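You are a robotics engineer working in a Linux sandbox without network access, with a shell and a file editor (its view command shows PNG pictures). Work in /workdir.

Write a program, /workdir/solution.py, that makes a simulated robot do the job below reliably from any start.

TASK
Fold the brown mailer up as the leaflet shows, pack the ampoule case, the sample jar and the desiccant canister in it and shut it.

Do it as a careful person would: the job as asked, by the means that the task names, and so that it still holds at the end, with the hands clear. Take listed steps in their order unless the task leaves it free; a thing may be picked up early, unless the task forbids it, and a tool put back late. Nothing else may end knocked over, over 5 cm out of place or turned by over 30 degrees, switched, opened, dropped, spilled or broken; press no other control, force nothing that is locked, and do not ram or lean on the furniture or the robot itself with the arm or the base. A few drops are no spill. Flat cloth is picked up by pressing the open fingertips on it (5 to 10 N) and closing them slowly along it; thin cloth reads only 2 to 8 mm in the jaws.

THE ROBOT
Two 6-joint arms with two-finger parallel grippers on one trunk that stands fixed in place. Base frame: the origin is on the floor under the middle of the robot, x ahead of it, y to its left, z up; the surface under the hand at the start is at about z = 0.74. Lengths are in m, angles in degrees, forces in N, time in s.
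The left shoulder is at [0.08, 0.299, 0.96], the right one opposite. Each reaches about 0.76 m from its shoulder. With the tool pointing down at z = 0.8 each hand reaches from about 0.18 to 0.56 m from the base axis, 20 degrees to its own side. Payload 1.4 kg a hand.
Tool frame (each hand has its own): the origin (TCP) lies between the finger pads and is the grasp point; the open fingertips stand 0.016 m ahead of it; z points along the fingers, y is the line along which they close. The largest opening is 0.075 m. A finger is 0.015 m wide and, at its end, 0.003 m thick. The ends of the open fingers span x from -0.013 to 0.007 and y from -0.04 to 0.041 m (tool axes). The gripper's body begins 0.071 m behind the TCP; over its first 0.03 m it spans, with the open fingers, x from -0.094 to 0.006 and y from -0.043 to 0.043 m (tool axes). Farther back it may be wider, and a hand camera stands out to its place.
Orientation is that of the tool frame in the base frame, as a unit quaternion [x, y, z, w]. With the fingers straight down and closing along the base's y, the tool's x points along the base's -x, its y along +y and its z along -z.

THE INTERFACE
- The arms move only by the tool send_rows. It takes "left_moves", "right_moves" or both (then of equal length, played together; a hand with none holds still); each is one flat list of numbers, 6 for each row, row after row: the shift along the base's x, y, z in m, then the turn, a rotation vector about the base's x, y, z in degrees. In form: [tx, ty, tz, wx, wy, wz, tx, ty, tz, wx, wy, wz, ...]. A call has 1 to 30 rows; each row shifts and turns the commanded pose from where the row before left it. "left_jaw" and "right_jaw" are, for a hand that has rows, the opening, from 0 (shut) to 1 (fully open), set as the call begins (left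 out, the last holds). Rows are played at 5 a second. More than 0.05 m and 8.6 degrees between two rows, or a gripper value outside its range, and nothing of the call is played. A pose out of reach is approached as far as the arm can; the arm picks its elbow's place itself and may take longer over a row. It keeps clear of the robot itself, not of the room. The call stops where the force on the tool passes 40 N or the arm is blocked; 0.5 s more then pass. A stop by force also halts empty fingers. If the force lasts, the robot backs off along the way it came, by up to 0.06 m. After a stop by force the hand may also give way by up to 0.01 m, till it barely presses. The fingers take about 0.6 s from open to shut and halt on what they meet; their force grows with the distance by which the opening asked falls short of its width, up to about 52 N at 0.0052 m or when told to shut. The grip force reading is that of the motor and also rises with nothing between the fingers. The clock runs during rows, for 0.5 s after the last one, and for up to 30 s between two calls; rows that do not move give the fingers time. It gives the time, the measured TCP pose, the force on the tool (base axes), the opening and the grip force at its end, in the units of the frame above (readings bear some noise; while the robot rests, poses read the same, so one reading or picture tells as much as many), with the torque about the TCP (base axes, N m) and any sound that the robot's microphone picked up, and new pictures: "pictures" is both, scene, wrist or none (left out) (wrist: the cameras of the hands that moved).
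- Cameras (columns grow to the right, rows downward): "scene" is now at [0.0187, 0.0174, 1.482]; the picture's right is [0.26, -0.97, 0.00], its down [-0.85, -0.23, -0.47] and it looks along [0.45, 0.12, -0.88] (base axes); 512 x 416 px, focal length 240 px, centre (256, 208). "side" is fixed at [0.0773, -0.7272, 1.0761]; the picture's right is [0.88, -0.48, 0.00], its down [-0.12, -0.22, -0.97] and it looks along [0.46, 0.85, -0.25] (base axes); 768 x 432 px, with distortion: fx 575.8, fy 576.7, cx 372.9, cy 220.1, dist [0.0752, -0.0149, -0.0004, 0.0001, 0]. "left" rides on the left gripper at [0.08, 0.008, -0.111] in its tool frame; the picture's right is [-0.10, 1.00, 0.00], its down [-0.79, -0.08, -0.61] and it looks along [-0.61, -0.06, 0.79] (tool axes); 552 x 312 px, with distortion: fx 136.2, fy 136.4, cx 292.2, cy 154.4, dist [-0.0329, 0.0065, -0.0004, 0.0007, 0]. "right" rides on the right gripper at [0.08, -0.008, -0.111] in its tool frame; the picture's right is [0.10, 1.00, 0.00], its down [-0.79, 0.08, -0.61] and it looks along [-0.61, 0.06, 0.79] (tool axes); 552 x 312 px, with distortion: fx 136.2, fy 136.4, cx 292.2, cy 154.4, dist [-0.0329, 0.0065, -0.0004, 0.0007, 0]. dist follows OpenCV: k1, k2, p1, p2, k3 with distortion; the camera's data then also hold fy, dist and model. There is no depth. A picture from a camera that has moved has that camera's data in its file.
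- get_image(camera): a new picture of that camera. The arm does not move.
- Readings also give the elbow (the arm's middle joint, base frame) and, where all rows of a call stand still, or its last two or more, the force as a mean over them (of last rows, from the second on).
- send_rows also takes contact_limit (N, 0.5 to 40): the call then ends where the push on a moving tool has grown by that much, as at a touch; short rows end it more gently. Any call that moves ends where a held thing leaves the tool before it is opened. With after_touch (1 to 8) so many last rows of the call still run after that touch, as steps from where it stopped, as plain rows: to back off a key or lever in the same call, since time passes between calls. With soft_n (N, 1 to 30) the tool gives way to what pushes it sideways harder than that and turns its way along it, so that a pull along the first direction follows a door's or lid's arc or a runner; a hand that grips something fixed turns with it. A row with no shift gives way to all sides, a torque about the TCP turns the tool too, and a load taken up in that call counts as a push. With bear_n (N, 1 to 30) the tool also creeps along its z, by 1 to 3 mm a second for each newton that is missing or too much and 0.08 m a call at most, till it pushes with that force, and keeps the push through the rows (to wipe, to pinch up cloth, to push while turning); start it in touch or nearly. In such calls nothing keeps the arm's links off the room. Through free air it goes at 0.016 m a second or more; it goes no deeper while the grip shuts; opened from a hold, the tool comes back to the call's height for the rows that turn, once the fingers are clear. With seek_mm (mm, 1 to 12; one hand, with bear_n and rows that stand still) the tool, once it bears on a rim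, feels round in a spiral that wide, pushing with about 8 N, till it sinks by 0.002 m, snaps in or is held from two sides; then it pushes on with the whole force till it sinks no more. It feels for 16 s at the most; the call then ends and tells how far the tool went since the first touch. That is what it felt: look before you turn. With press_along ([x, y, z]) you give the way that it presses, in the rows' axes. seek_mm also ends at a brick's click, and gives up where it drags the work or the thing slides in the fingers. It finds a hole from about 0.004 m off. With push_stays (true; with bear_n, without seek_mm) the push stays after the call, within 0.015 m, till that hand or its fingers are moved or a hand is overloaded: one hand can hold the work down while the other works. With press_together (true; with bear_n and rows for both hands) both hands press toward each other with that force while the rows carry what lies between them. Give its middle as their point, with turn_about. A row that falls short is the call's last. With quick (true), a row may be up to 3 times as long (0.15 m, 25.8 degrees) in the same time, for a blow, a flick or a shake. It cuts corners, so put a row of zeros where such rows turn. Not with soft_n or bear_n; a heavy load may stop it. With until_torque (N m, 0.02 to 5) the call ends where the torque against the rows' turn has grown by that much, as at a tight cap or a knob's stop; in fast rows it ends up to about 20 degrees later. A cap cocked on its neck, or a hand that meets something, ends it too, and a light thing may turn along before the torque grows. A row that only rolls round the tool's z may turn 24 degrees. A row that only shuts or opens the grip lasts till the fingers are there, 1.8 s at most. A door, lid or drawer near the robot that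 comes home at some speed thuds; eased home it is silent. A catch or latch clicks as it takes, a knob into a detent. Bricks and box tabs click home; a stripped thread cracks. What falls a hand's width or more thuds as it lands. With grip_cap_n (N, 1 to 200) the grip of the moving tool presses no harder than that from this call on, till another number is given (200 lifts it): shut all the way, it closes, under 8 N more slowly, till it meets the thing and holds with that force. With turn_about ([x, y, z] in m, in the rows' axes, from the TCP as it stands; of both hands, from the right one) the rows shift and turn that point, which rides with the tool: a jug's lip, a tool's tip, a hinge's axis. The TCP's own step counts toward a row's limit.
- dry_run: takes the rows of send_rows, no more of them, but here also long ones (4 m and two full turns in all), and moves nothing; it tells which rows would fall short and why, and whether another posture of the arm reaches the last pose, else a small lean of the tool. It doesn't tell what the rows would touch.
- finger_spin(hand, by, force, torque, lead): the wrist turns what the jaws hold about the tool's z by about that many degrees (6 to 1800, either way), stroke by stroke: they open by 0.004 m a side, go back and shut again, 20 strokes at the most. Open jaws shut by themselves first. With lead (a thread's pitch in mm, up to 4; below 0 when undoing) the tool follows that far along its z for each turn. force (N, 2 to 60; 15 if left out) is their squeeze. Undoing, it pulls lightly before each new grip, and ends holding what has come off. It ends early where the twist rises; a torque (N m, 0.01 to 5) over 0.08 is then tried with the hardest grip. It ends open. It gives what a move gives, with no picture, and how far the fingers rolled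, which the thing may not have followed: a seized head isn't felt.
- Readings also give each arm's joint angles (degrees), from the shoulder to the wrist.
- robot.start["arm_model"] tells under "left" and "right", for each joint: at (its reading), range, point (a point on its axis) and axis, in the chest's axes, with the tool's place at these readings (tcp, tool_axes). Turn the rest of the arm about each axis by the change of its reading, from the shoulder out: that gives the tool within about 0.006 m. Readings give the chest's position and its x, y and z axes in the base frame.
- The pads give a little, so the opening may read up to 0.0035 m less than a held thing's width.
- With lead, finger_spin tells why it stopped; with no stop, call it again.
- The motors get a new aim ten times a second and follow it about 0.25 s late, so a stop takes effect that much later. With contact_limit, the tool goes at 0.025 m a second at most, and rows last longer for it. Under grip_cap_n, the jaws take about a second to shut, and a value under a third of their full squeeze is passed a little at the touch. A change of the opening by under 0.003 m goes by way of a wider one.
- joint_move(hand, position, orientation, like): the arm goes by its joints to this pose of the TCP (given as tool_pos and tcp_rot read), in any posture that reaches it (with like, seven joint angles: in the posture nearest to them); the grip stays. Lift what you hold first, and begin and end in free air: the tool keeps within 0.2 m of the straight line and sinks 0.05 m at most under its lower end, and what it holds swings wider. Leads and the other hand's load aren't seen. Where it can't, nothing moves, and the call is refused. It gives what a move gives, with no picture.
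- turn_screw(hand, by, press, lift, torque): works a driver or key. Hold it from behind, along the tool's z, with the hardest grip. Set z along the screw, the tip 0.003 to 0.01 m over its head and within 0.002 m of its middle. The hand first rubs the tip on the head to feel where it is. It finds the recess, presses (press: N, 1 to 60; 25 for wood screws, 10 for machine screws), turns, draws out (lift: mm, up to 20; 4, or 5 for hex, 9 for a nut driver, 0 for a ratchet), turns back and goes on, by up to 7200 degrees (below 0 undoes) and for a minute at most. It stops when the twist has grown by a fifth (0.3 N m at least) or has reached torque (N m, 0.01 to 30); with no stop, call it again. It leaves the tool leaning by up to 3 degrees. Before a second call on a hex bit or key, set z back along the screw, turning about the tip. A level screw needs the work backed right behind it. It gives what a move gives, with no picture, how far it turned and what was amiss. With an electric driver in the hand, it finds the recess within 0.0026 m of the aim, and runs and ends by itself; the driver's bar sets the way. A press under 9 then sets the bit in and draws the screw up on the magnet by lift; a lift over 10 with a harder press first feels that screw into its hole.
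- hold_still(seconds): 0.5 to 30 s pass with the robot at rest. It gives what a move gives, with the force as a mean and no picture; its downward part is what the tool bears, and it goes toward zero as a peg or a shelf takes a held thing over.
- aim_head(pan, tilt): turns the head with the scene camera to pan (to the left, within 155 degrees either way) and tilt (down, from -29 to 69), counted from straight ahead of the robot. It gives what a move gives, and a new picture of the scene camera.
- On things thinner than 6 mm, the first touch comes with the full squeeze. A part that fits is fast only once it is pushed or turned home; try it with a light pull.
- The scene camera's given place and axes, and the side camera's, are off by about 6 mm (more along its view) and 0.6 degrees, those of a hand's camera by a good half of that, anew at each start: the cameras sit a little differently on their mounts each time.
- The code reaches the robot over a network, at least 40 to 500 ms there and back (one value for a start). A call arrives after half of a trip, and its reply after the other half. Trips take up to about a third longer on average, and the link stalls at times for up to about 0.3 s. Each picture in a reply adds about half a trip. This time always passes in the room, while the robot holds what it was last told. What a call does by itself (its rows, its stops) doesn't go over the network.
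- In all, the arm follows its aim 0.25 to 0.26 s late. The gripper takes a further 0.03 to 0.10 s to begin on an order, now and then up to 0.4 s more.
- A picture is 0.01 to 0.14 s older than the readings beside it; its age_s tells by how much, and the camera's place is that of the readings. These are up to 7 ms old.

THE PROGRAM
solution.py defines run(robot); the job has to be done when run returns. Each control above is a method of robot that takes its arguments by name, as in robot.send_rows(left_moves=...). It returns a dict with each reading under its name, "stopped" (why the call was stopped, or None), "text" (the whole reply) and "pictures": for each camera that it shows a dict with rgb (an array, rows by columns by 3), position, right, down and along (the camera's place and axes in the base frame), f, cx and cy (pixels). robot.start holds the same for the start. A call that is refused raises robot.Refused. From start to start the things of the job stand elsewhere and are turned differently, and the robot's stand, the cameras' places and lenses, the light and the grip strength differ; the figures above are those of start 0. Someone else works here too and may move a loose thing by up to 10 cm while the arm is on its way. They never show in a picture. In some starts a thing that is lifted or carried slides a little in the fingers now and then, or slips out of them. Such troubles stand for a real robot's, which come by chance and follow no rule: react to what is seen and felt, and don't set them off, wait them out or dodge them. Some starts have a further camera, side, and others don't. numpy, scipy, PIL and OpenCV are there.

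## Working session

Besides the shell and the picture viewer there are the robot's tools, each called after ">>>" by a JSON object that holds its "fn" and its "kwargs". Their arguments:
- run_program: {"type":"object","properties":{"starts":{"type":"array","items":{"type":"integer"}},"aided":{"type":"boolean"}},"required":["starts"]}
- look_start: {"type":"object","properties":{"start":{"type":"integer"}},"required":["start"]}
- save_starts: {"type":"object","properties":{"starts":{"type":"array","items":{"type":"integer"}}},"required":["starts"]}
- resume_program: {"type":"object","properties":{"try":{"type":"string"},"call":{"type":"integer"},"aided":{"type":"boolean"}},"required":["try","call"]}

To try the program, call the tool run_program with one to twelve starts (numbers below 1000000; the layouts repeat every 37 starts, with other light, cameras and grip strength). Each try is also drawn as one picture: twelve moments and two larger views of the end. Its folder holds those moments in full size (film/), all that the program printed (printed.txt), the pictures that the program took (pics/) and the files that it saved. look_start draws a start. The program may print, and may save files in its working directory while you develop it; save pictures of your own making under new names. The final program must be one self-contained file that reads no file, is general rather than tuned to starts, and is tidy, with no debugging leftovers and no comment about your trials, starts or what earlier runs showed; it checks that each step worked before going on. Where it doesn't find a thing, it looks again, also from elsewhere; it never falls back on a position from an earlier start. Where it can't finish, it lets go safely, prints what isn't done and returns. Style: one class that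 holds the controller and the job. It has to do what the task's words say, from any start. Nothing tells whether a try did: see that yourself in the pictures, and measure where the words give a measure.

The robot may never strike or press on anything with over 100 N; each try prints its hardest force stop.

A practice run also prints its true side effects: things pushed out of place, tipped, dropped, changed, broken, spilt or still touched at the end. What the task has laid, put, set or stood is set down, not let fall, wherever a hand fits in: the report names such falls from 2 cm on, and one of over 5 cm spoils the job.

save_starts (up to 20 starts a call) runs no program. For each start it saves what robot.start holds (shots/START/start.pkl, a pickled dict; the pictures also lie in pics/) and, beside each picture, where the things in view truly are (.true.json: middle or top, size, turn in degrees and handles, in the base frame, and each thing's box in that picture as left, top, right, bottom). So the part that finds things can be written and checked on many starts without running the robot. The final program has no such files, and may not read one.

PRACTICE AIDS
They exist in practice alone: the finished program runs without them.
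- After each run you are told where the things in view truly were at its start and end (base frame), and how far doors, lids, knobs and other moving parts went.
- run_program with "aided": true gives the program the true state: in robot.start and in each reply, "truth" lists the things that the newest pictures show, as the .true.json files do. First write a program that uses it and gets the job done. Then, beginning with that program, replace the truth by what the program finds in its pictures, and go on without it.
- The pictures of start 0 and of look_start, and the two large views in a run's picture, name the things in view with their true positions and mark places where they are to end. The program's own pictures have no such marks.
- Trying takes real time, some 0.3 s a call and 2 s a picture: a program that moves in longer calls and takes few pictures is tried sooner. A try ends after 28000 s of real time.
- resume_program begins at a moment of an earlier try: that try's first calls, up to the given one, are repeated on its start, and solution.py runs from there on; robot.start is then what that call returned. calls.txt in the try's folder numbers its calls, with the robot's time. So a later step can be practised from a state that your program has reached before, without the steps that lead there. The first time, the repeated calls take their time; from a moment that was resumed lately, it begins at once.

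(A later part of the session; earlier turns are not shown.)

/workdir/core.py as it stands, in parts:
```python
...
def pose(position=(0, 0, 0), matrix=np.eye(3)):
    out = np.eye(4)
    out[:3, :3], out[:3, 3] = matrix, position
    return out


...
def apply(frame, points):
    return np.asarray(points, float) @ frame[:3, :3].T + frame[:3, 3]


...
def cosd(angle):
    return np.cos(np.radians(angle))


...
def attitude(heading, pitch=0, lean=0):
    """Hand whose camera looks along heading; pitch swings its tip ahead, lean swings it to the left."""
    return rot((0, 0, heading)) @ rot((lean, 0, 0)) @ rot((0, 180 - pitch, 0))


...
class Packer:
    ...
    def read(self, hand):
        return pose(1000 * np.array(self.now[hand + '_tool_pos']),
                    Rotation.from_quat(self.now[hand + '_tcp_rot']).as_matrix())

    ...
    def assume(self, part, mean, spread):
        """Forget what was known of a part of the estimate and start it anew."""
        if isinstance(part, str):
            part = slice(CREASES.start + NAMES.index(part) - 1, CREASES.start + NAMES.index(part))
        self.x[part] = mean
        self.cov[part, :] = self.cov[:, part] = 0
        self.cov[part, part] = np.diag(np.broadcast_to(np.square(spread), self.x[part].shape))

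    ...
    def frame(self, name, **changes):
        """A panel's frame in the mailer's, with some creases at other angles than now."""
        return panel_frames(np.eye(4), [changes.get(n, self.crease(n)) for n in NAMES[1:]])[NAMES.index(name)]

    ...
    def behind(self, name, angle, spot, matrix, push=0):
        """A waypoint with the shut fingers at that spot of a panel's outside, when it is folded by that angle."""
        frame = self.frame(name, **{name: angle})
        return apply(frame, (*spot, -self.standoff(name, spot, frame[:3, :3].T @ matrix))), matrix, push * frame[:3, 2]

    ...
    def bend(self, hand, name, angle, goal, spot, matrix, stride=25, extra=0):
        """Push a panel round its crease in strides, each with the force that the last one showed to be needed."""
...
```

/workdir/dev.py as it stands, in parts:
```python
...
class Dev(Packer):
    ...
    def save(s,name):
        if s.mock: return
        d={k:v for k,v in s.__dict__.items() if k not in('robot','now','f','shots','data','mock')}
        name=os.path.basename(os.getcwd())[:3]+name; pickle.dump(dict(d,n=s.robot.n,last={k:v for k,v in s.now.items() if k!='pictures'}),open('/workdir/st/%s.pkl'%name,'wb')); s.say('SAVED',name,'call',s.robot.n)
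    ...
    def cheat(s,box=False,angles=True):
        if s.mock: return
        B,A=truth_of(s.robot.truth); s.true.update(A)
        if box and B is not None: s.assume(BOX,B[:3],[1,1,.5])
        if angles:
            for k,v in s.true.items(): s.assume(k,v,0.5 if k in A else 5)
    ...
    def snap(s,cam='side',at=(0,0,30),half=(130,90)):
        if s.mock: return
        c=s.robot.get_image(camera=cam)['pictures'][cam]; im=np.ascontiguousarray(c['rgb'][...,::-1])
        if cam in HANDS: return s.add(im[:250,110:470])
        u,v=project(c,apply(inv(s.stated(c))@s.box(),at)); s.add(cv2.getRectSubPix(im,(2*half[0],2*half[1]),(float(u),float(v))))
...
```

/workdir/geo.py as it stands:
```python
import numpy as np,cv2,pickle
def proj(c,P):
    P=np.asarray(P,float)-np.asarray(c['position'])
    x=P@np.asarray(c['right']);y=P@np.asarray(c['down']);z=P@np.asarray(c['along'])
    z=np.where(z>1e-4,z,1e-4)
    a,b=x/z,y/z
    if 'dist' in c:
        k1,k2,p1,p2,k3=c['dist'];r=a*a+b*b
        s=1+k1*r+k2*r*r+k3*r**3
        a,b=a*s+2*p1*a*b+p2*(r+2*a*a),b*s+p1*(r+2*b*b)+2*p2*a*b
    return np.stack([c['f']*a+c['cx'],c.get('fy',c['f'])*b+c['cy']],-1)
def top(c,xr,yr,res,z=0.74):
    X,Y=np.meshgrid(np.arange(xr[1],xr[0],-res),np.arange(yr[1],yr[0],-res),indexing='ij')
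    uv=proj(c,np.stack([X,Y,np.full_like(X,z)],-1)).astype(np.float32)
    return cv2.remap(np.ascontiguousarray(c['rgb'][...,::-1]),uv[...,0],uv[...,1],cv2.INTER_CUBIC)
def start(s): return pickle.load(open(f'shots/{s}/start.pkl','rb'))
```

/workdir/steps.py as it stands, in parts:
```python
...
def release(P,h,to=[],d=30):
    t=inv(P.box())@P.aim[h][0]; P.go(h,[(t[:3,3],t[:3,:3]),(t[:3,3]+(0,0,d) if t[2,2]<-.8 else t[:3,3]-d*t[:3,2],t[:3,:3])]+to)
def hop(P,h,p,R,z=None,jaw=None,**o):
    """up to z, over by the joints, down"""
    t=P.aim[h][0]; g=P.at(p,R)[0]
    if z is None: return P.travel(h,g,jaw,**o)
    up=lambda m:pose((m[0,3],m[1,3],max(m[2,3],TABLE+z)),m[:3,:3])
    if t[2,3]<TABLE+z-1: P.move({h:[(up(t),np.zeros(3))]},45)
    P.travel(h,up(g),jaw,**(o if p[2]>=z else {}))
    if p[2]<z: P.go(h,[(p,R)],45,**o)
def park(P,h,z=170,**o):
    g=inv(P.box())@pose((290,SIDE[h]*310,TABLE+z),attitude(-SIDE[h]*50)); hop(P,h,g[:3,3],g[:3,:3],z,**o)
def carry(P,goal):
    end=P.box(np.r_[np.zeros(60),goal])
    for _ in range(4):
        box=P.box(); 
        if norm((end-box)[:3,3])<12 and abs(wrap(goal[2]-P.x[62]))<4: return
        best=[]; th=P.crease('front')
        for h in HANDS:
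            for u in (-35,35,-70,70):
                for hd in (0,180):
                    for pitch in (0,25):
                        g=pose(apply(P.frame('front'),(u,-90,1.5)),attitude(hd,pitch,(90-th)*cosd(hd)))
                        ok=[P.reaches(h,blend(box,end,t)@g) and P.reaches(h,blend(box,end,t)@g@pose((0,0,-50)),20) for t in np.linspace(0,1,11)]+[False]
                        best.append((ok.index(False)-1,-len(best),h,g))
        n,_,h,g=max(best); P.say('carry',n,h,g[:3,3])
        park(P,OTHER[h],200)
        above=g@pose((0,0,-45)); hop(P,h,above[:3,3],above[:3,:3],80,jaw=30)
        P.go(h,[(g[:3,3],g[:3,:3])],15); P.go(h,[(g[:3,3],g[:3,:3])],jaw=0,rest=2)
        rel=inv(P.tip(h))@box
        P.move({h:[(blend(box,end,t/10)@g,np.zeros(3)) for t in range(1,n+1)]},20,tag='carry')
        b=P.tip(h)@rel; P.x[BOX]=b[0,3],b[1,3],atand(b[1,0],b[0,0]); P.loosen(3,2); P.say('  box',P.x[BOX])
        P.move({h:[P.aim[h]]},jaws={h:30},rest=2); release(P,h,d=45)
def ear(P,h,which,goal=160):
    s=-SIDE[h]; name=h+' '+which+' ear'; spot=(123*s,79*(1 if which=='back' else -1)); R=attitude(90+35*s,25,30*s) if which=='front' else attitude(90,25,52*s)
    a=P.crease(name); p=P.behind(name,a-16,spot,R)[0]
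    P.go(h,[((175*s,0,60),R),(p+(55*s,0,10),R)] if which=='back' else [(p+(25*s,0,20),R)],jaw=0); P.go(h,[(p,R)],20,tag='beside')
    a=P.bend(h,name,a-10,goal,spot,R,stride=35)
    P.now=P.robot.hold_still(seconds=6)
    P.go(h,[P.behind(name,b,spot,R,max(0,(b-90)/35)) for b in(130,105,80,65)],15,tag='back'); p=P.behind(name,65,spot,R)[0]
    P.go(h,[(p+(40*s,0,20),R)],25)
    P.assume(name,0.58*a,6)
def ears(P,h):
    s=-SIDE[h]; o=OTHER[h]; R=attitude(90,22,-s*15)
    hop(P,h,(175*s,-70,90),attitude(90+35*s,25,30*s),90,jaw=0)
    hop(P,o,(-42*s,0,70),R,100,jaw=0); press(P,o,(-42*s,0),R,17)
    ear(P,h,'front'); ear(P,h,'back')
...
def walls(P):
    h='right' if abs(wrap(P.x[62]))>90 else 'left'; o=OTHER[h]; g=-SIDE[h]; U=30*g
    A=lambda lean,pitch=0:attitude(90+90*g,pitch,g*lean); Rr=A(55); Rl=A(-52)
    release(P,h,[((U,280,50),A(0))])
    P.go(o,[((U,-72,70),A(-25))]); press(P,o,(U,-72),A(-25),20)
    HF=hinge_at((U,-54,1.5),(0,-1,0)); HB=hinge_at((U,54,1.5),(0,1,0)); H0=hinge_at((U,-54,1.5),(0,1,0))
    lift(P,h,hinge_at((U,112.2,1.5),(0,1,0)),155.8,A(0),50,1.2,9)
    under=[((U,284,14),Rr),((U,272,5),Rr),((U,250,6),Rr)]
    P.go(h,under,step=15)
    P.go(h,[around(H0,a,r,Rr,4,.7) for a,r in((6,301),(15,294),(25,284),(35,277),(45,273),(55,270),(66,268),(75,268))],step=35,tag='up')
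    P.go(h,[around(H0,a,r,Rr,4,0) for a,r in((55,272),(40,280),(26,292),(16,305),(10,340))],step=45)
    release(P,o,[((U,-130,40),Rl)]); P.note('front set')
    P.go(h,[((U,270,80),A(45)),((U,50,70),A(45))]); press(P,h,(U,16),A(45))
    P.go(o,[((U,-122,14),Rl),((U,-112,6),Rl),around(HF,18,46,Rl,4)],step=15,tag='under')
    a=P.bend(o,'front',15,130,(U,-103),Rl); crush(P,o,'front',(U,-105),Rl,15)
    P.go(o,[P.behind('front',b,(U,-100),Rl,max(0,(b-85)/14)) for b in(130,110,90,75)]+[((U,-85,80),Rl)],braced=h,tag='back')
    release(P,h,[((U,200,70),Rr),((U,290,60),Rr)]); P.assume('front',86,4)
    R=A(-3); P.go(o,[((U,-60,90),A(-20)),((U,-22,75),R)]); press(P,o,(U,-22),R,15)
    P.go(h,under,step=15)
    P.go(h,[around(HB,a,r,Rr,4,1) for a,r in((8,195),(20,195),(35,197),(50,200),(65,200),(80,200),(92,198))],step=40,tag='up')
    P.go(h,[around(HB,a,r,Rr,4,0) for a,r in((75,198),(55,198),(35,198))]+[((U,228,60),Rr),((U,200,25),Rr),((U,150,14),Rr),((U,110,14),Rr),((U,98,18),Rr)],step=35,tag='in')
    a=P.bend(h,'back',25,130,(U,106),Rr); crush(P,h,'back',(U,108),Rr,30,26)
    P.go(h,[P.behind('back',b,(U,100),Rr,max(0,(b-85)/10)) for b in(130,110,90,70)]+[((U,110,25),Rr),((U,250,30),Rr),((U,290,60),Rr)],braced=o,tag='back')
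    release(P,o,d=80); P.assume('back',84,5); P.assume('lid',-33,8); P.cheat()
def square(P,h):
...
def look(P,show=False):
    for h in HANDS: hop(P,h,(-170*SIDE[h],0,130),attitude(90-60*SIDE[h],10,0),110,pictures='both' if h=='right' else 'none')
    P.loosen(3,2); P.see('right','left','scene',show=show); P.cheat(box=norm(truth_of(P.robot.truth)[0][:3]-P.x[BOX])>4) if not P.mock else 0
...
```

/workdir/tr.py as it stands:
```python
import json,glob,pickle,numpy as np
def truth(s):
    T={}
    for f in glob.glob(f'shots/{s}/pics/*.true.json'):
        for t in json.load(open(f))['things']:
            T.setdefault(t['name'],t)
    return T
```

```bash
cd /workdir
python - <<'E'
s=open('steps.py').read()
s=s.replace("def carry(P,goal):","def carry(P,goal,h):").replace("""        for h in HANDS:
            for u in (-35,35,-70,70):""","""        for h in [h]:
            for u in (-35,35,-62,62):""").replace("        park(P,OTHER[h],200)\n","").replace("hop(P,h,above[:3,3],above[:3,:3],80,jaw=30)","hop(P,h,above[:3,3],above[:3,:3],82,jaw=30)")
s=s.replace("pose(apply(P.frame('front'),(u,-90,1.5)),attitude(hd,pitch,(90-th)*cosd(hd)))","pose(apply(P.frame('front'),(u,-90,1.5)),rot((90-th,0,0))@attitude(hd,pitch))")
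s=s.replace("P.assume('back',84,5); P.assume('lid',-33,8); P.cheat()","P.assume('back',91,5); P.assume('lid',-46,8); P.assume('front',94,3); [P.assume(a+b,-44,5) for a in HANDS for b in(' front ear',' back ear')]; P.cheat()")
open('steps.py','w').write(s)
E
cat > exp.py <<'E'
from steps import *
STATE='/workdir/st/040a2.pkl'
def main(P):
    P.card=True
    P.cheat(box=True); P.go('right',[((60,320,100),attitude(180,0,40))]); park(P,'right'); carry(P,(405,70,-90),'left'); look(P); P.save('b0')
    ears(P,'right'); release(P,'left',d=90); look(P); ears(P,'left'); release(P,'right',d=90); look(P); P.save('b1'); P.snap('scene',half=(80,55))
E
python mock.py 36 | cut -c1-150 | head -60; cat out.txt | grep carry
```

```text
[('l', array([-62., -52.,  37.]))] l:front=-2
carry llim=19 l:front=-4
[('l', array([-62., -52.,  37.]))] llim=19
[('l', array([-62., -52.,  82.]))] llim=19
[('l', array([-62., -52., 110.]))] llim=19
[('l', array([-42.,   0.,   6.]))] l:floor=2
beside r:Rfe=3
[('r', array([114., -86.,  28.]))] r:Rfe=-4
[('r', array([126., -59.,  27.]))] r:Rfe=-2
[('r', array([106., 113.,  38.]))] r:Rbe=-0
beside r:Rwin=-12 r:Rbe=3
[('r', array([113.,  86.,  27.]))] r:Rbe=-4 r:Rwin=-10
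[('r', array([125.,  56.,  27.]))] r:Rbe=1
[('r', array([61., 35., 26.]))] r:back=2 r:Rbe=2
[('l', array([-42.,   0.,  96.]))] l:floor=2
[('r', array([42.,  0.,  6.]))] r:floor=2
beside l:Lfe=2
[('l', array([-114.,  -86.,   28.]))] l:Lfe=-4
[('l', array([-126.,  -59.,   27.]))] l:Lfe=-1
[('l', array([-90.,  83.,  37.]))] l:Lbe=-3 l:Lwin=0
beside l:Lbe=-9 l:Lwin=-14 l:lid=-11 l:back=-3
[('l', array([-61., 118.,  28.]))] l:back=3 l:lid=-6 l:Lbe=-7 l:Lwin=-15
[('l', array([-115.,   84.,   27.]))] l:Lbe=-6 l:Lwin=-6
[('r', array([42.,  0., 96.]))] r:floor=2
time 134
carry 10 left [-62.  -52.4  37.5]
```

```bash
cd /workdir; python - <<'E'
s=open('steps.py').read()
a=s.index("def ear(P"); b=s.index("def ears(P")
s=s[:a]+'''def ear(P,h,which,goal=160):
    s=-SIDE[h]; t=1 if which=='back' else -1; name=h+' '+which+' ear'; spot=(123*s,79*t); R=attitude(90+35*s,25,30*s) if which=='front' else attitude(90,25,52*s)
    far=112 if t>0 else -110
    P.go(h,[((175*s,0,60),R)]*(t>0)+[((165*s,far,45),R)],jaw=0); P.go(h,[((140*s,far,24),R),((116*s,far,18),R)],20,tag='beside')
    P.go(h,[((118*s,85*t,20),R,(0,-t,0)),P.behind(name,0,spot,R,1.5)],20,tag='round')
    a=P.bend(h,name,0,goal,spot,R,stride=40)
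    P.now=P.robot.hold_still(seconds=6)
    P.go(h,[P.behind(name,b,spot,R,max(0,(b-90)/35)) for b in(130,105,80,65)],15,tag='back'); p=P.behind(name,65,spot,R)[0]
    P.go(h,[(p+(40*s,0,20),R)],25)
    P.assume(name,0.58*a,6)
'''+s[b:]
s=s.replace("hop(P,h,(175*s,-70,90),attitude(90+35*s,25,30*s),90,jaw=0)","hop(P,h,(175*s,-90,80),attitude(90+35*s,25,30*s),80,jaw=0)")
open('steps.py','w').write(s)
E
python mock.py 36 | cut -c1-150 | head -60
```

```text
[('l', array([-62., -52.,  37.]))] l:front=-2
carry llim=19 l:front=-4
[('l', array([-62., -52.,  37.]))] llim=19
[('l', array([-62., -52.,  82.]))] llim=19
[('l', array([-62., -52., 110.]))] llim=19
[('l', array([-42.,   0.,   6.]))] l:floor=2
round r:Rfe=-3
round r:Rbe=-2
[('r', array([62., 34., 26.]))] r:back=3 r:Rbe=3
[('l', array([-42.,   0.,  96.]))] l:floor=2
[('r', array([42.,  0.,  6.]))] r:floor=2
beside l:Lfe=4
round l:Lfe=-3
[('l', array([-62.,  34.,  26.]))] l:back=3 l:Lbe=3
[('r', array([42.,  0., 96.]))] r:floor=2
time 122
```

```bash
cd /workdir && ls && cat exp.py && cat steps.py
```

```text
__pycache__
box.py
cal.pkl
core.py
dev.py
exp.py
expA.py
fit0.py
geo.py
id1.py
id2.py
id3.py
kin.py
lab.py
mock.py
out.txt
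pics
plot.py
runs
s1.pkl
s2.pkl
s3.pkl
s4.pkl
shots
solution.py
st
start0
steps.py
t1.py
t2.py
t3.py
t4.py
t5.py
t6.py
t7.py
t8.py
tr.py
v
from steps import *
STATE='/workdir/st/040a2.pkl'
def main(P):
    P.card=True
    P.cheat(box=True); P.go('right',[((60,320,100),attitude(180,0,40))]); park(P,'right'); carry(P,(405,70,-90),'left'); look(P); P.save('b0')
    ears(P,'right'); release(P,'left',d=90); look(P); ears(P,'left'); release(P,'right',d=90); look(P); P.save('b1'); P.snap('scene',half=(80,55))
from dev import *
def lift(P,h,hinge,r,R,top,push,grip):
    hinge=hinge@pose((3,-1.5,0)); out=lambda d,z,f=0,dn=0:(apply(hinge,(r+d,z,0)),R,hinge[:3,:3]@(-f,-dn,0))
    for k in range(4):
        P.go(h,[out(7,14),out(6,4),out(6,0,0,1.5),out(2,0,0,1.5),out(-1,0,2,2),out(-1,0,grip,2)],jaw=0,step=10,tag='push',braced=OTHER[h])
        P.go(h,[out(-1,1,grip,0)]+[around(hinge,a*top,r-1,R,0,push*min(1,a*3),grip) for a in (.12,.3,.55,.8,1)],braced=OTHER[h],tag='lift')
        a,rr=P.polar(h,hinge); P.say('   ',a,rr-r); ok=abs(rr-r)<12
        P.go(h,[around(hinge,a,rr,R,0,0,grip/2),around(hinge,a*.7,r-1,R,0,0,grip/2),around(hinge,a*.4,r-1,R,0,0,3),around(hinge,a*.3,r+2,R),out(12,25)] if ok else [around(hinge,a,r+13,R),out(12,30)],tag='off',braced=OTHER[h])
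        if ok or P.mock: return
def press(P,h,p,R,f=18,z=3):
    z+=3*abs(R[2,1])+7*abs(R[2,0]); P.go(h,[((*p,40),R),((*p,12),R),((*p,z),R),((*p,z),R,(0,0,-f))],step=25,jaw=0)
def release(P,h,to=[],d=30):
    t=inv(P.box())@P.aim[h][0]; P.go(h,[(t[:3,3],t[:3,:3]),(t[:3,3]+(0,0,d) if t[2,2]<-.8 else t[:3,3]-d*t[:3,2],t[:3,:3])]+to)
def hop(P,h,p,R,z=None,jaw=None,**o):
    """up to z, over by the joints, down"""
    t=P.aim[h][0]; g=P.at(p,R)[0]
    if z is None: return P.travel(h,g,jaw,**o)
    up=lambda m:pose((m[0,3],m[1,3],max(m[2,3],TABLE+z)),m[:3,:3])
    if t[2,3]<TABLE+z-1: P.move({h:[(up(t),np.zeros(3))]},45)
    P.travel(h,up(g),jaw,**(o if p[2]>=z else {}))
    if p[2]<z: P.go(h,[(p,R)],45,**o)
def park(P,h,z=170,**o):
    g=inv(P.box())@pose((290,SIDE[h]*310,TABLE+z),attitude(-SIDE[h]*50)); hop(P,h,g[:3,3],g[:3,:3],z,**o)
def carry(P,goal,h):
    end=P.box(np.r_[np.zeros(60),goal])
    for _ in range(4):
        box=P.box(); 
        if norm((end-box)[:3,3])<12 and abs(wrap(goal[2]-P.x[62]))<4: return
        best=[]; th=P.crease('front')
        for h in [h]:
            for u in (-35,35,-62,62):
                for hd in (0,180):
                    for pitch in (0,25):
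                        g=pose(apply(P.frame('front'),(u,-90,1.5)),rot((90-th,0,0))@attitude(hd,pitch))
                        ok=[P.reaches(h,blend(box,end,t)@g) and P.reaches(h,blend(box,end,t)@g@pose((0,0,-50)),20) for t in np.linspace(0,1,11)]+[False]
                        best.append((ok.index(False)-1,-len(best),h,g))
        n,_,h,g=max(best); P.say('carry',n,h,g[:3,3])
        above=g@pose((0,0,-45)); hop(P,h,above[:3,3],above[:3,:3],82,jaw=30)
        P.go(h,[(g[:3,3],g[:3,:3])],15); P.go(h,[(g[:3,3],g[:3,:3])],jaw=0,rest=2)
        rel=inv(P.tip(h))@box
        P.move({h:[(blend(box,end,t/10)@g,np.zeros(3)) for t in range(1,n+1)]},20,tag='carry')
        b=P.tip(h)@rel; P.x[BOX]=b[0,3],b[1,3],atand(b[1,0],b[0,0]); P.loosen(3,2); P.say('  box',P.x[BOX])
        P.move({h:[P.aim[h]]},jaws={h:30},rest=2); release(P,h,d=45)
def ear(P,h,which,goal=160):
    s=-SIDE[h]; t=1 if which=='back' else -1; name=h+' '+which+' ear'; spot=(123*s,79*t); R=attitude(90+35*s,25,30*s) if which=='front' else attitude(90,25,52*s)
    far=112 if t>0 else -110
    P.go(h,[((175*s,0,60),R)]*(t>0)+[((165*s,far,45),R)],jaw=0); P.go(h,[((140*s,far,24),R),((116*s,far,18),R)],20,tag='beside')
    P.go(h,[((118*s,85*t,20),R,(0,-t,0)),P.behind(name,0,spot,R,1.5)],20,tag='round')
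    a=P.bend(h,name,0,goal,spot,R,stride=40)
    P.now=P.robot.hold_still(seconds=6)
    P.go(h,[P.behind(name,b,spot,R,max(0,(b-90)/35)) for b in(130,105,80,65)],15,tag='back'); p=P.behind(name,65,spot,R)[0]
    P.go(h,[(p+(40*s,0,20),R)],25)
    P.assume(name,0.58*a,6)
def ears(P,h):
    s=-SIDE[h]; o=OTHER[h]; R=attitude(90,22,-s*15)
    hop(P,h,(175*s,-90,80),attitude(90+35*s,25,30*s),80,jaw=0)
    hop(P,o,(-42*s,0,70),R,100,jaw=0); press(P,o,(-42*s,0),R,17)
    ear(P,h,'front'); ear(P,h,'back')
def roll_pose(P,h,phi,rho=38,v=0,pitch=12,outer=90,slack=0):
    s=-SIDE[h]; ch={h+' outer':outer,h+' rim':phi/2,h+' inner':phi/2}
    Fi,Fo=P.frame(h+' inner',**ch),P.frame(h+' outer',**ch)
    pi,po=apply(Fi,(s*(158+rho),v,0)),apply(Fo,(s*(151.3-rho),v,0))
    lean=min(atand(pi[2]-po[2],s*(po[0]-pi[0])),55); R=attitude(90,pitch,s*lean); y=np.array([-s*cosd(lean),0,sind(lean)])
    gap=min(norm(pi-po)+slack,75)
    return (pi-y*gap/2,R,3.2*(Fi[:3,2]+(Fo[:3,2] if gap<75 else 0))),gap
def grip_pose(P,o,angle=None):
    s=-SIDE[o]; th=P.crease('front') if angle is None else angle
    return pose(apply(P.frame('front',front=th),(50*s,-88,1.5)),attitude(90+90*s,22,-(90-th)*s))
def clamp(P,o,f=12):
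    g=grip_pose(P,o); a=g@pose((0,0,-45)); hop(P,o,a[:3,3],a[:3,:3],100,jaw=34)
    P.go(o,[(g[:3,3],g[:3,:3])],15); P.go(o,[(g[:3,3],g[:3,:3])],jaw=0,rest=1)
    g=grip_pose(P,o,91); P.go(o,[(g[:3,3],g[:3,:3]),(g[:3,3],g[:3,:3],(0,0,-f))],10,tag='clamp'); P.assume('front',90,2)
def unclamp(P,o):
    g=grip_pose(P,o); P.go(o,[(g[:3,3],g[:3,:3])]); P.go(o,[(g[:3,3],g[:3,:3])],jaw=30,rest=1); P.go(o,[(g[:3,3]+(0,0,50),g[:3,:3])])
def side(P,h,f=12):
    s=-SIDE[h]; o=OTHER[h]; L=attitude(90,0,58*s)
    hop(P,h,(235*s,-20,50),L,90,jaw=0)
    clamp(P,o); g=grip_pose(P,o,91); up=pose((0,0,30))@about(np.array([0,-54,0]),(18,0,0))@g
    P.go(o,[(g[:3,3],g[:3,:3]),(up[:3,3],up[:3,:3])],15,tag='raise'); P.snap(half=(160,110))
    H=hinge_at((93.3*s,0,1.5),(s,0,0))
    P.go(h,[((228*s,-20,11),L),((202*s,-20,10),L)],step=15,tag='under')
    P.go(o,[(g[:3,3],g[:3,:3]),(g[:3,3],g[:3,:3],(0,0,-f))],15,tag='set')
    P.go(h,[around(H,a,r,L,4,1.2) for a,r in((12,107),(25,103),(45,97),(65,93))],step=25,tag='up',braced=o)
    P.go(h,[around(H,a,r,L,4,1.4) for a,r in((80,92),(95,92))],step=25,tag='up',braced=o); P.snap(h)
    P.go(h,[around(H,70,92,L,4,.5),around(H,40,96,L,4),around(H,30,140,L)],tag='off')
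    square(P,h); P.save('s1')
    roll(P,h)
def roll(P,h):
    o=OTHER[h]; w,g=roll_pose(P,h,0,outer=35)
    P.go(h,[(w[0]+(-20*SIDE[h],0,10),w[1])],jaw=75,rest=1)
    P.go(h,[w[:2]]+[roll_pose(P,h,0,outer=a)[0] for a in(60,75,90)],step=15,tag='roll0',braced=o)
    P.go(h,[roll_pose(P,h,a)[0] for a in(20,40,60)],step=15,tag='roll60',braced=o); P.snap(h)
    for phi in(80,100,120,135,150,165,180):
        w,g=roll_pose(P,h,phi); P.go(h,[w],jaw=g,step=10,tag='roll%d'%phi,braced=o)
        if phi in(100,150): P.snap(h)
    P.go(h,[w],jaw=0,rest=3,tag='squeeze'); P.snap(h); return w
def walls(P):
    h='right' if abs(wrap(P.x[62]))>90 else 'left'; o=OTHER[h]; g=-SIDE[h]; U=30*g
    A=lambda lean,pitch=0:attitude(90+90*g,pitch,g*lean); Rr=A(55); Rl=A(-52)
    release(P,h,[((U,280,50),A(0))])
    P.go(o,[((U,-72,70),A(-25))]); press(P,o,(U,-72),A(-25),20)
    HF=hinge_at((U,-54,1.5),(0,-1,0)); HB=hinge_at((U,54,1.5),(0,1,0)); H0=hinge_at((U,-54,1.5),(0,1,0))
    lift(P,h,hinge_at((U,112.2,1.5),(0,1,0)),155.8,A(0),50,1.2,9)
    under=[((U,284,14),Rr),((U,272,5),Rr),((U,250,6),Rr)]
    P.go(h,under,step=15)
    P.go(h,[around(H0,a,r,Rr,4,.7) for a,r in((6,301),(15,294),(25,284),(35,277),(45,273),(55,270),(66,268),(75,268))],step=35,tag='up')
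    P.go(h,[around(H0,a,r,Rr,4,0) for a,r in((55,272),(40,280),(26,292),(16,305),(10,340))],step=45)
    release(P,o,[((U,-130,40),Rl)]); P.note('front set')
    P.go(h,[((U,270,80),A(45)),((U,50,70),A(45))]); press(P,h,(U,16),A(45))
    P.go(o,[((U,-122,14),Rl),((U,-112,6),Rl),around(HF,18,46,Rl,4)],step=15,tag='under')
    a=P.bend(o,'front',15,130,(U,-103),Rl); crush(P,o,'front',(U,-105),Rl,15)
    P.go(o,[P.behind('front',b,(U,-100),Rl,max(0,(b-85)/14)) for b in(130,110,90,75)]+[((U,-85,80),Rl)],braced=h,tag='back')
    release(P,h,[((U,200,70),Rr),((U,290,60),Rr)]); P.assume('front',86,4)
    R=A(-3); P.go(o,[((U,-60,90),A(-20)),((U,-22,75),R)]); press(P,o,(U,-22),R,15)
    P.go(h,under,step=15)
    P.go(h,[around(HB,a,r,Rr,4,1) for a,r in((8,195),(20,195),(35,197),(50,200),(65,200),(80,200),(92,198))],step=40,tag='up')
    P.go(h,[around(HB,a,r,Rr,4,0) for a,r in((75,198),(55,198),(35,198))]+[((U,228,60),Rr),((U,200,25),Rr),((U,150,14),Rr),((U,110,14),Rr),((U,98,18),Rr)],step=35,tag='in')
    a=P.bend(h,'back',25,130,(U,106),Rr); crush(P,h,'back',(U,108),Rr,30,26)
    P.go(h,[P.behind('back',b,(U,100),Rr,max(0,(b-85)/10)) for b in(130,110,90,70)]+[((U,110,25),Rr),((U,250,30),Rr),((U,290,60),Rr)],braced=o,tag='back')
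    release(P,o,d=80); P.assume('back',91,5); P.assume('lid',-46,8); P.assume('front',94,3); [P.assume(a+b,-44,5) for a in HANDS for b in(' front ear',' back ear')]; P.cheat()
def square(P,h):
    s=-SIDE[h]; R=attitude(90,0,55*s); spot=(80*s,92)
    P.go(h,[((225*s,60,60),R),((190*s,95,30),R),P.behind('back',50,spot,R)]+[P.behind('back',a,spot,R,f) for a,f in((70,0),(85,2),(95,4),(85,1),(70,0))]+[((100*s,85,30),R),((190*s,95,30),R),((235*s,60,60),R)],25,tag='back in')
def look(P,show=False):
    for h in HANDS: hop(P,h,(-170*SIDE[h],0,130),attitude(90-60*SIDE[h],10,0),110,pictures='both' if h=='right' else 'none')
    P.loosen(3,2); P.see('right','left','scene',show=show); P.cheat(box=norm(truth_of(P.robot.truth)[0][:3]-P.x[BOX])>4) if not P.mock else 0
def W(m,f=(0,0,0)): return (m[:3,3],m[:3,:3],f)
def tilt(P,h,top=80):
    s=-SIDE[h]; th=P.crease('front')
    G=lambda a:pose(apply(P.frame('front',front=a),(15*s,-86,1.5)),rot((90-a,0,0))@attitude(90+90*s,-22))
    g=G(th); a=pose((0,-8,45))@g; hop(P,h,a[:3,3],a[:3,:3],100,jaw=34)
    P.go(h,[W(g)],15); P.go(h,[W(g)],jaw=0,rest=1,tag='grasp')
    g=G(85); T=lambda a:about(np.array([93.3*s,0,1.5]),(0,s*a,0))@g
    P.go(h,[W(g)]+[W(T(a)) for a in np.linspace(0,top,6)[1:4]],20,tag='tilt')
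    P.go(h,[W(T(a)) for a in np.linspace(0,top,6)[4:]],20,tag='tilt'); P.snap(half=(200,140),at=(0,0,100))
    P.now=P.robot.hold_still(seconds=4)
    P.go(h,[W(T(a)) for a in np.linspace(top,0,6)[1:]],20,tag='down')
    P.go(h,[W(g)],jaw=30,rest=1); P.go(h,[W(pose((0,0,60))@g)],tag='off')
def roll_pose(P,h,phi,rho=40,v=0,pitch=15,outer=90):
    s=-SIDE[h]; ch={h+' outer':outer,h+' rim':min(phi*.7,90),h+' inner':phi-min(phi*.7,90)}
    Fi=P.frame(h+' inner',**ch); pi=apply(Fi,(s*(158+rho),v,0))
    lean=min(35,(180-phi)/2); R=attitude(90,pitch,s*lean); y=np.array([-s*cosd(lean),0,sind(lean)])
    gap=min((94.8-s*pi[0])/cosd(lean),75) if phi>70 else 75
    return (pi-y*gap/2,R,3*(Fi[:3,2]+((-s,0,0) if gap<75 else np.zeros(3)))),gap
def roll(P,h):
    s=-SIDE[h]; o=OTHER[h]; a0=P.crease(h+' outer'); H=hinge_at((93.3*s,0,1.5),(s,0,0)); L=attitude(90,15,28*s)
    p=around(H,a0-14,118,L,4); hop(P,h,p[0]+(15*s,0,30),L,110,jaw=0)
    P.go(h,[(p[0]+(15*s,0,0),L),p]+[around(H,a,r,L,4,1.3) for a,r in((a0,110),(65,104),(80,104),(90,104))],step=25,tag='up',braced=o)
    w,g=roll_pose(P,h,0); y=w[1][:,1]*np.sign(w[1][2,1])
    for gap in(20,45,75): P.go(h,[(w[0]+y*(75-gap-3)/2,w[1],w[2]/2)],jaw=gap,step=15,braced=o)
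    P.go(h,[roll_pose(P,h,a)[0] for a in(20,40,60)],step=15,tag='roll60',braced=o); P.snap(h)
    for phi in(80,100,120,135,150,165,180):
        w,g=roll_pose(P,h,phi); P.go(h,[w],jaw=g,step=10,tag='roll%d'%phi,braced=o)
        if phi in(100,150): P.snap(h)
    P.go(h,[w],jaw=0,rest=3,tag='squeeze'); P.snap(h); return w
def square(P,h):
    s=-SIDE[h]; name=h+' back ear'; th=P.crease('back')
    G=lambda a:pose(apply(P.frame(name,**{'back':a,name:91}),(120*s,86,1.5)),rot((a-90,0,0))@attitude(90,28))
    g=G(th); a=g@pose((0,0,-45)); hop(P,h,a[:3,3],a[:3,:3],100,jaw=36)
    P.go(h,[W(g)],15); P.go(h,[W(g)],jaw=0,rest=1,tag='ear')
    P.go(h,[W(G(a),(0,-1,-f)) for a,f in((85,2),(94,5))],15,tag='square',rest=3,braced=OTHER[h]); g=G(90)
    P.go(h,[W(g)],15); P.go(h,[W(g)],jaw=24,rest=1); P.go(h,[W(g@pose((0,0,-50)))],tag='off'); P.assume('back',85,2)
def seat(P,h,f=22):
    s=-SIDE[h]; o=OTHER[h]; R=attitude(90-90*s,35); p=np.array([88.5*s,33,0]); G=attitude(90,38)
    P.go(h,[((90*s,-3,18),attitude(90,15))],jaw=15,rest=1); P.go(h,[((90*s,-14,18),G)],10); P.go(h,[((90*s,-14,18),G)],jaw=0,rest=2,grip_cap_n=8,tag='regrip')
    unclamp(P,o); hop(P,o,(20*s,25,95),R,95,jaw=0)
    P.go(o,[(p+(-8*s,0,80),R),(p+(0,0,70),R)],15,tag='over'); P.snap(o)
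    for k in(5,10,16,f): P.go(o,[(p+(0,0,65),R,(0,0,-k))],15,tag='seat',rest=2)
    P.snap(h); P.go(h,[((90*s,-14,18),G)],jaw=0,rest=3,grip_cap_n=200,tag='hard')
    P.go(o,[(p+(0,0,65),R),(p+(-30*s,0,90),R)],tag='up')
    P.go(h,[((90*s,-14,18),G)],jaw=34,rest=3,tag='let'); P.snap(h)
def crush(P,h,name,spot,R,t,f=22):
    P.go(h,[P.behind(name,a,spot,R,k) for a,k in((140,10),(147,f))],step=15,braced=OTHER[h],tag='crush')
    for _ in range(t//15): P.now=P.robot.hold_still(seconds=15); P.note('held',*P.felt(h,name,147))
```

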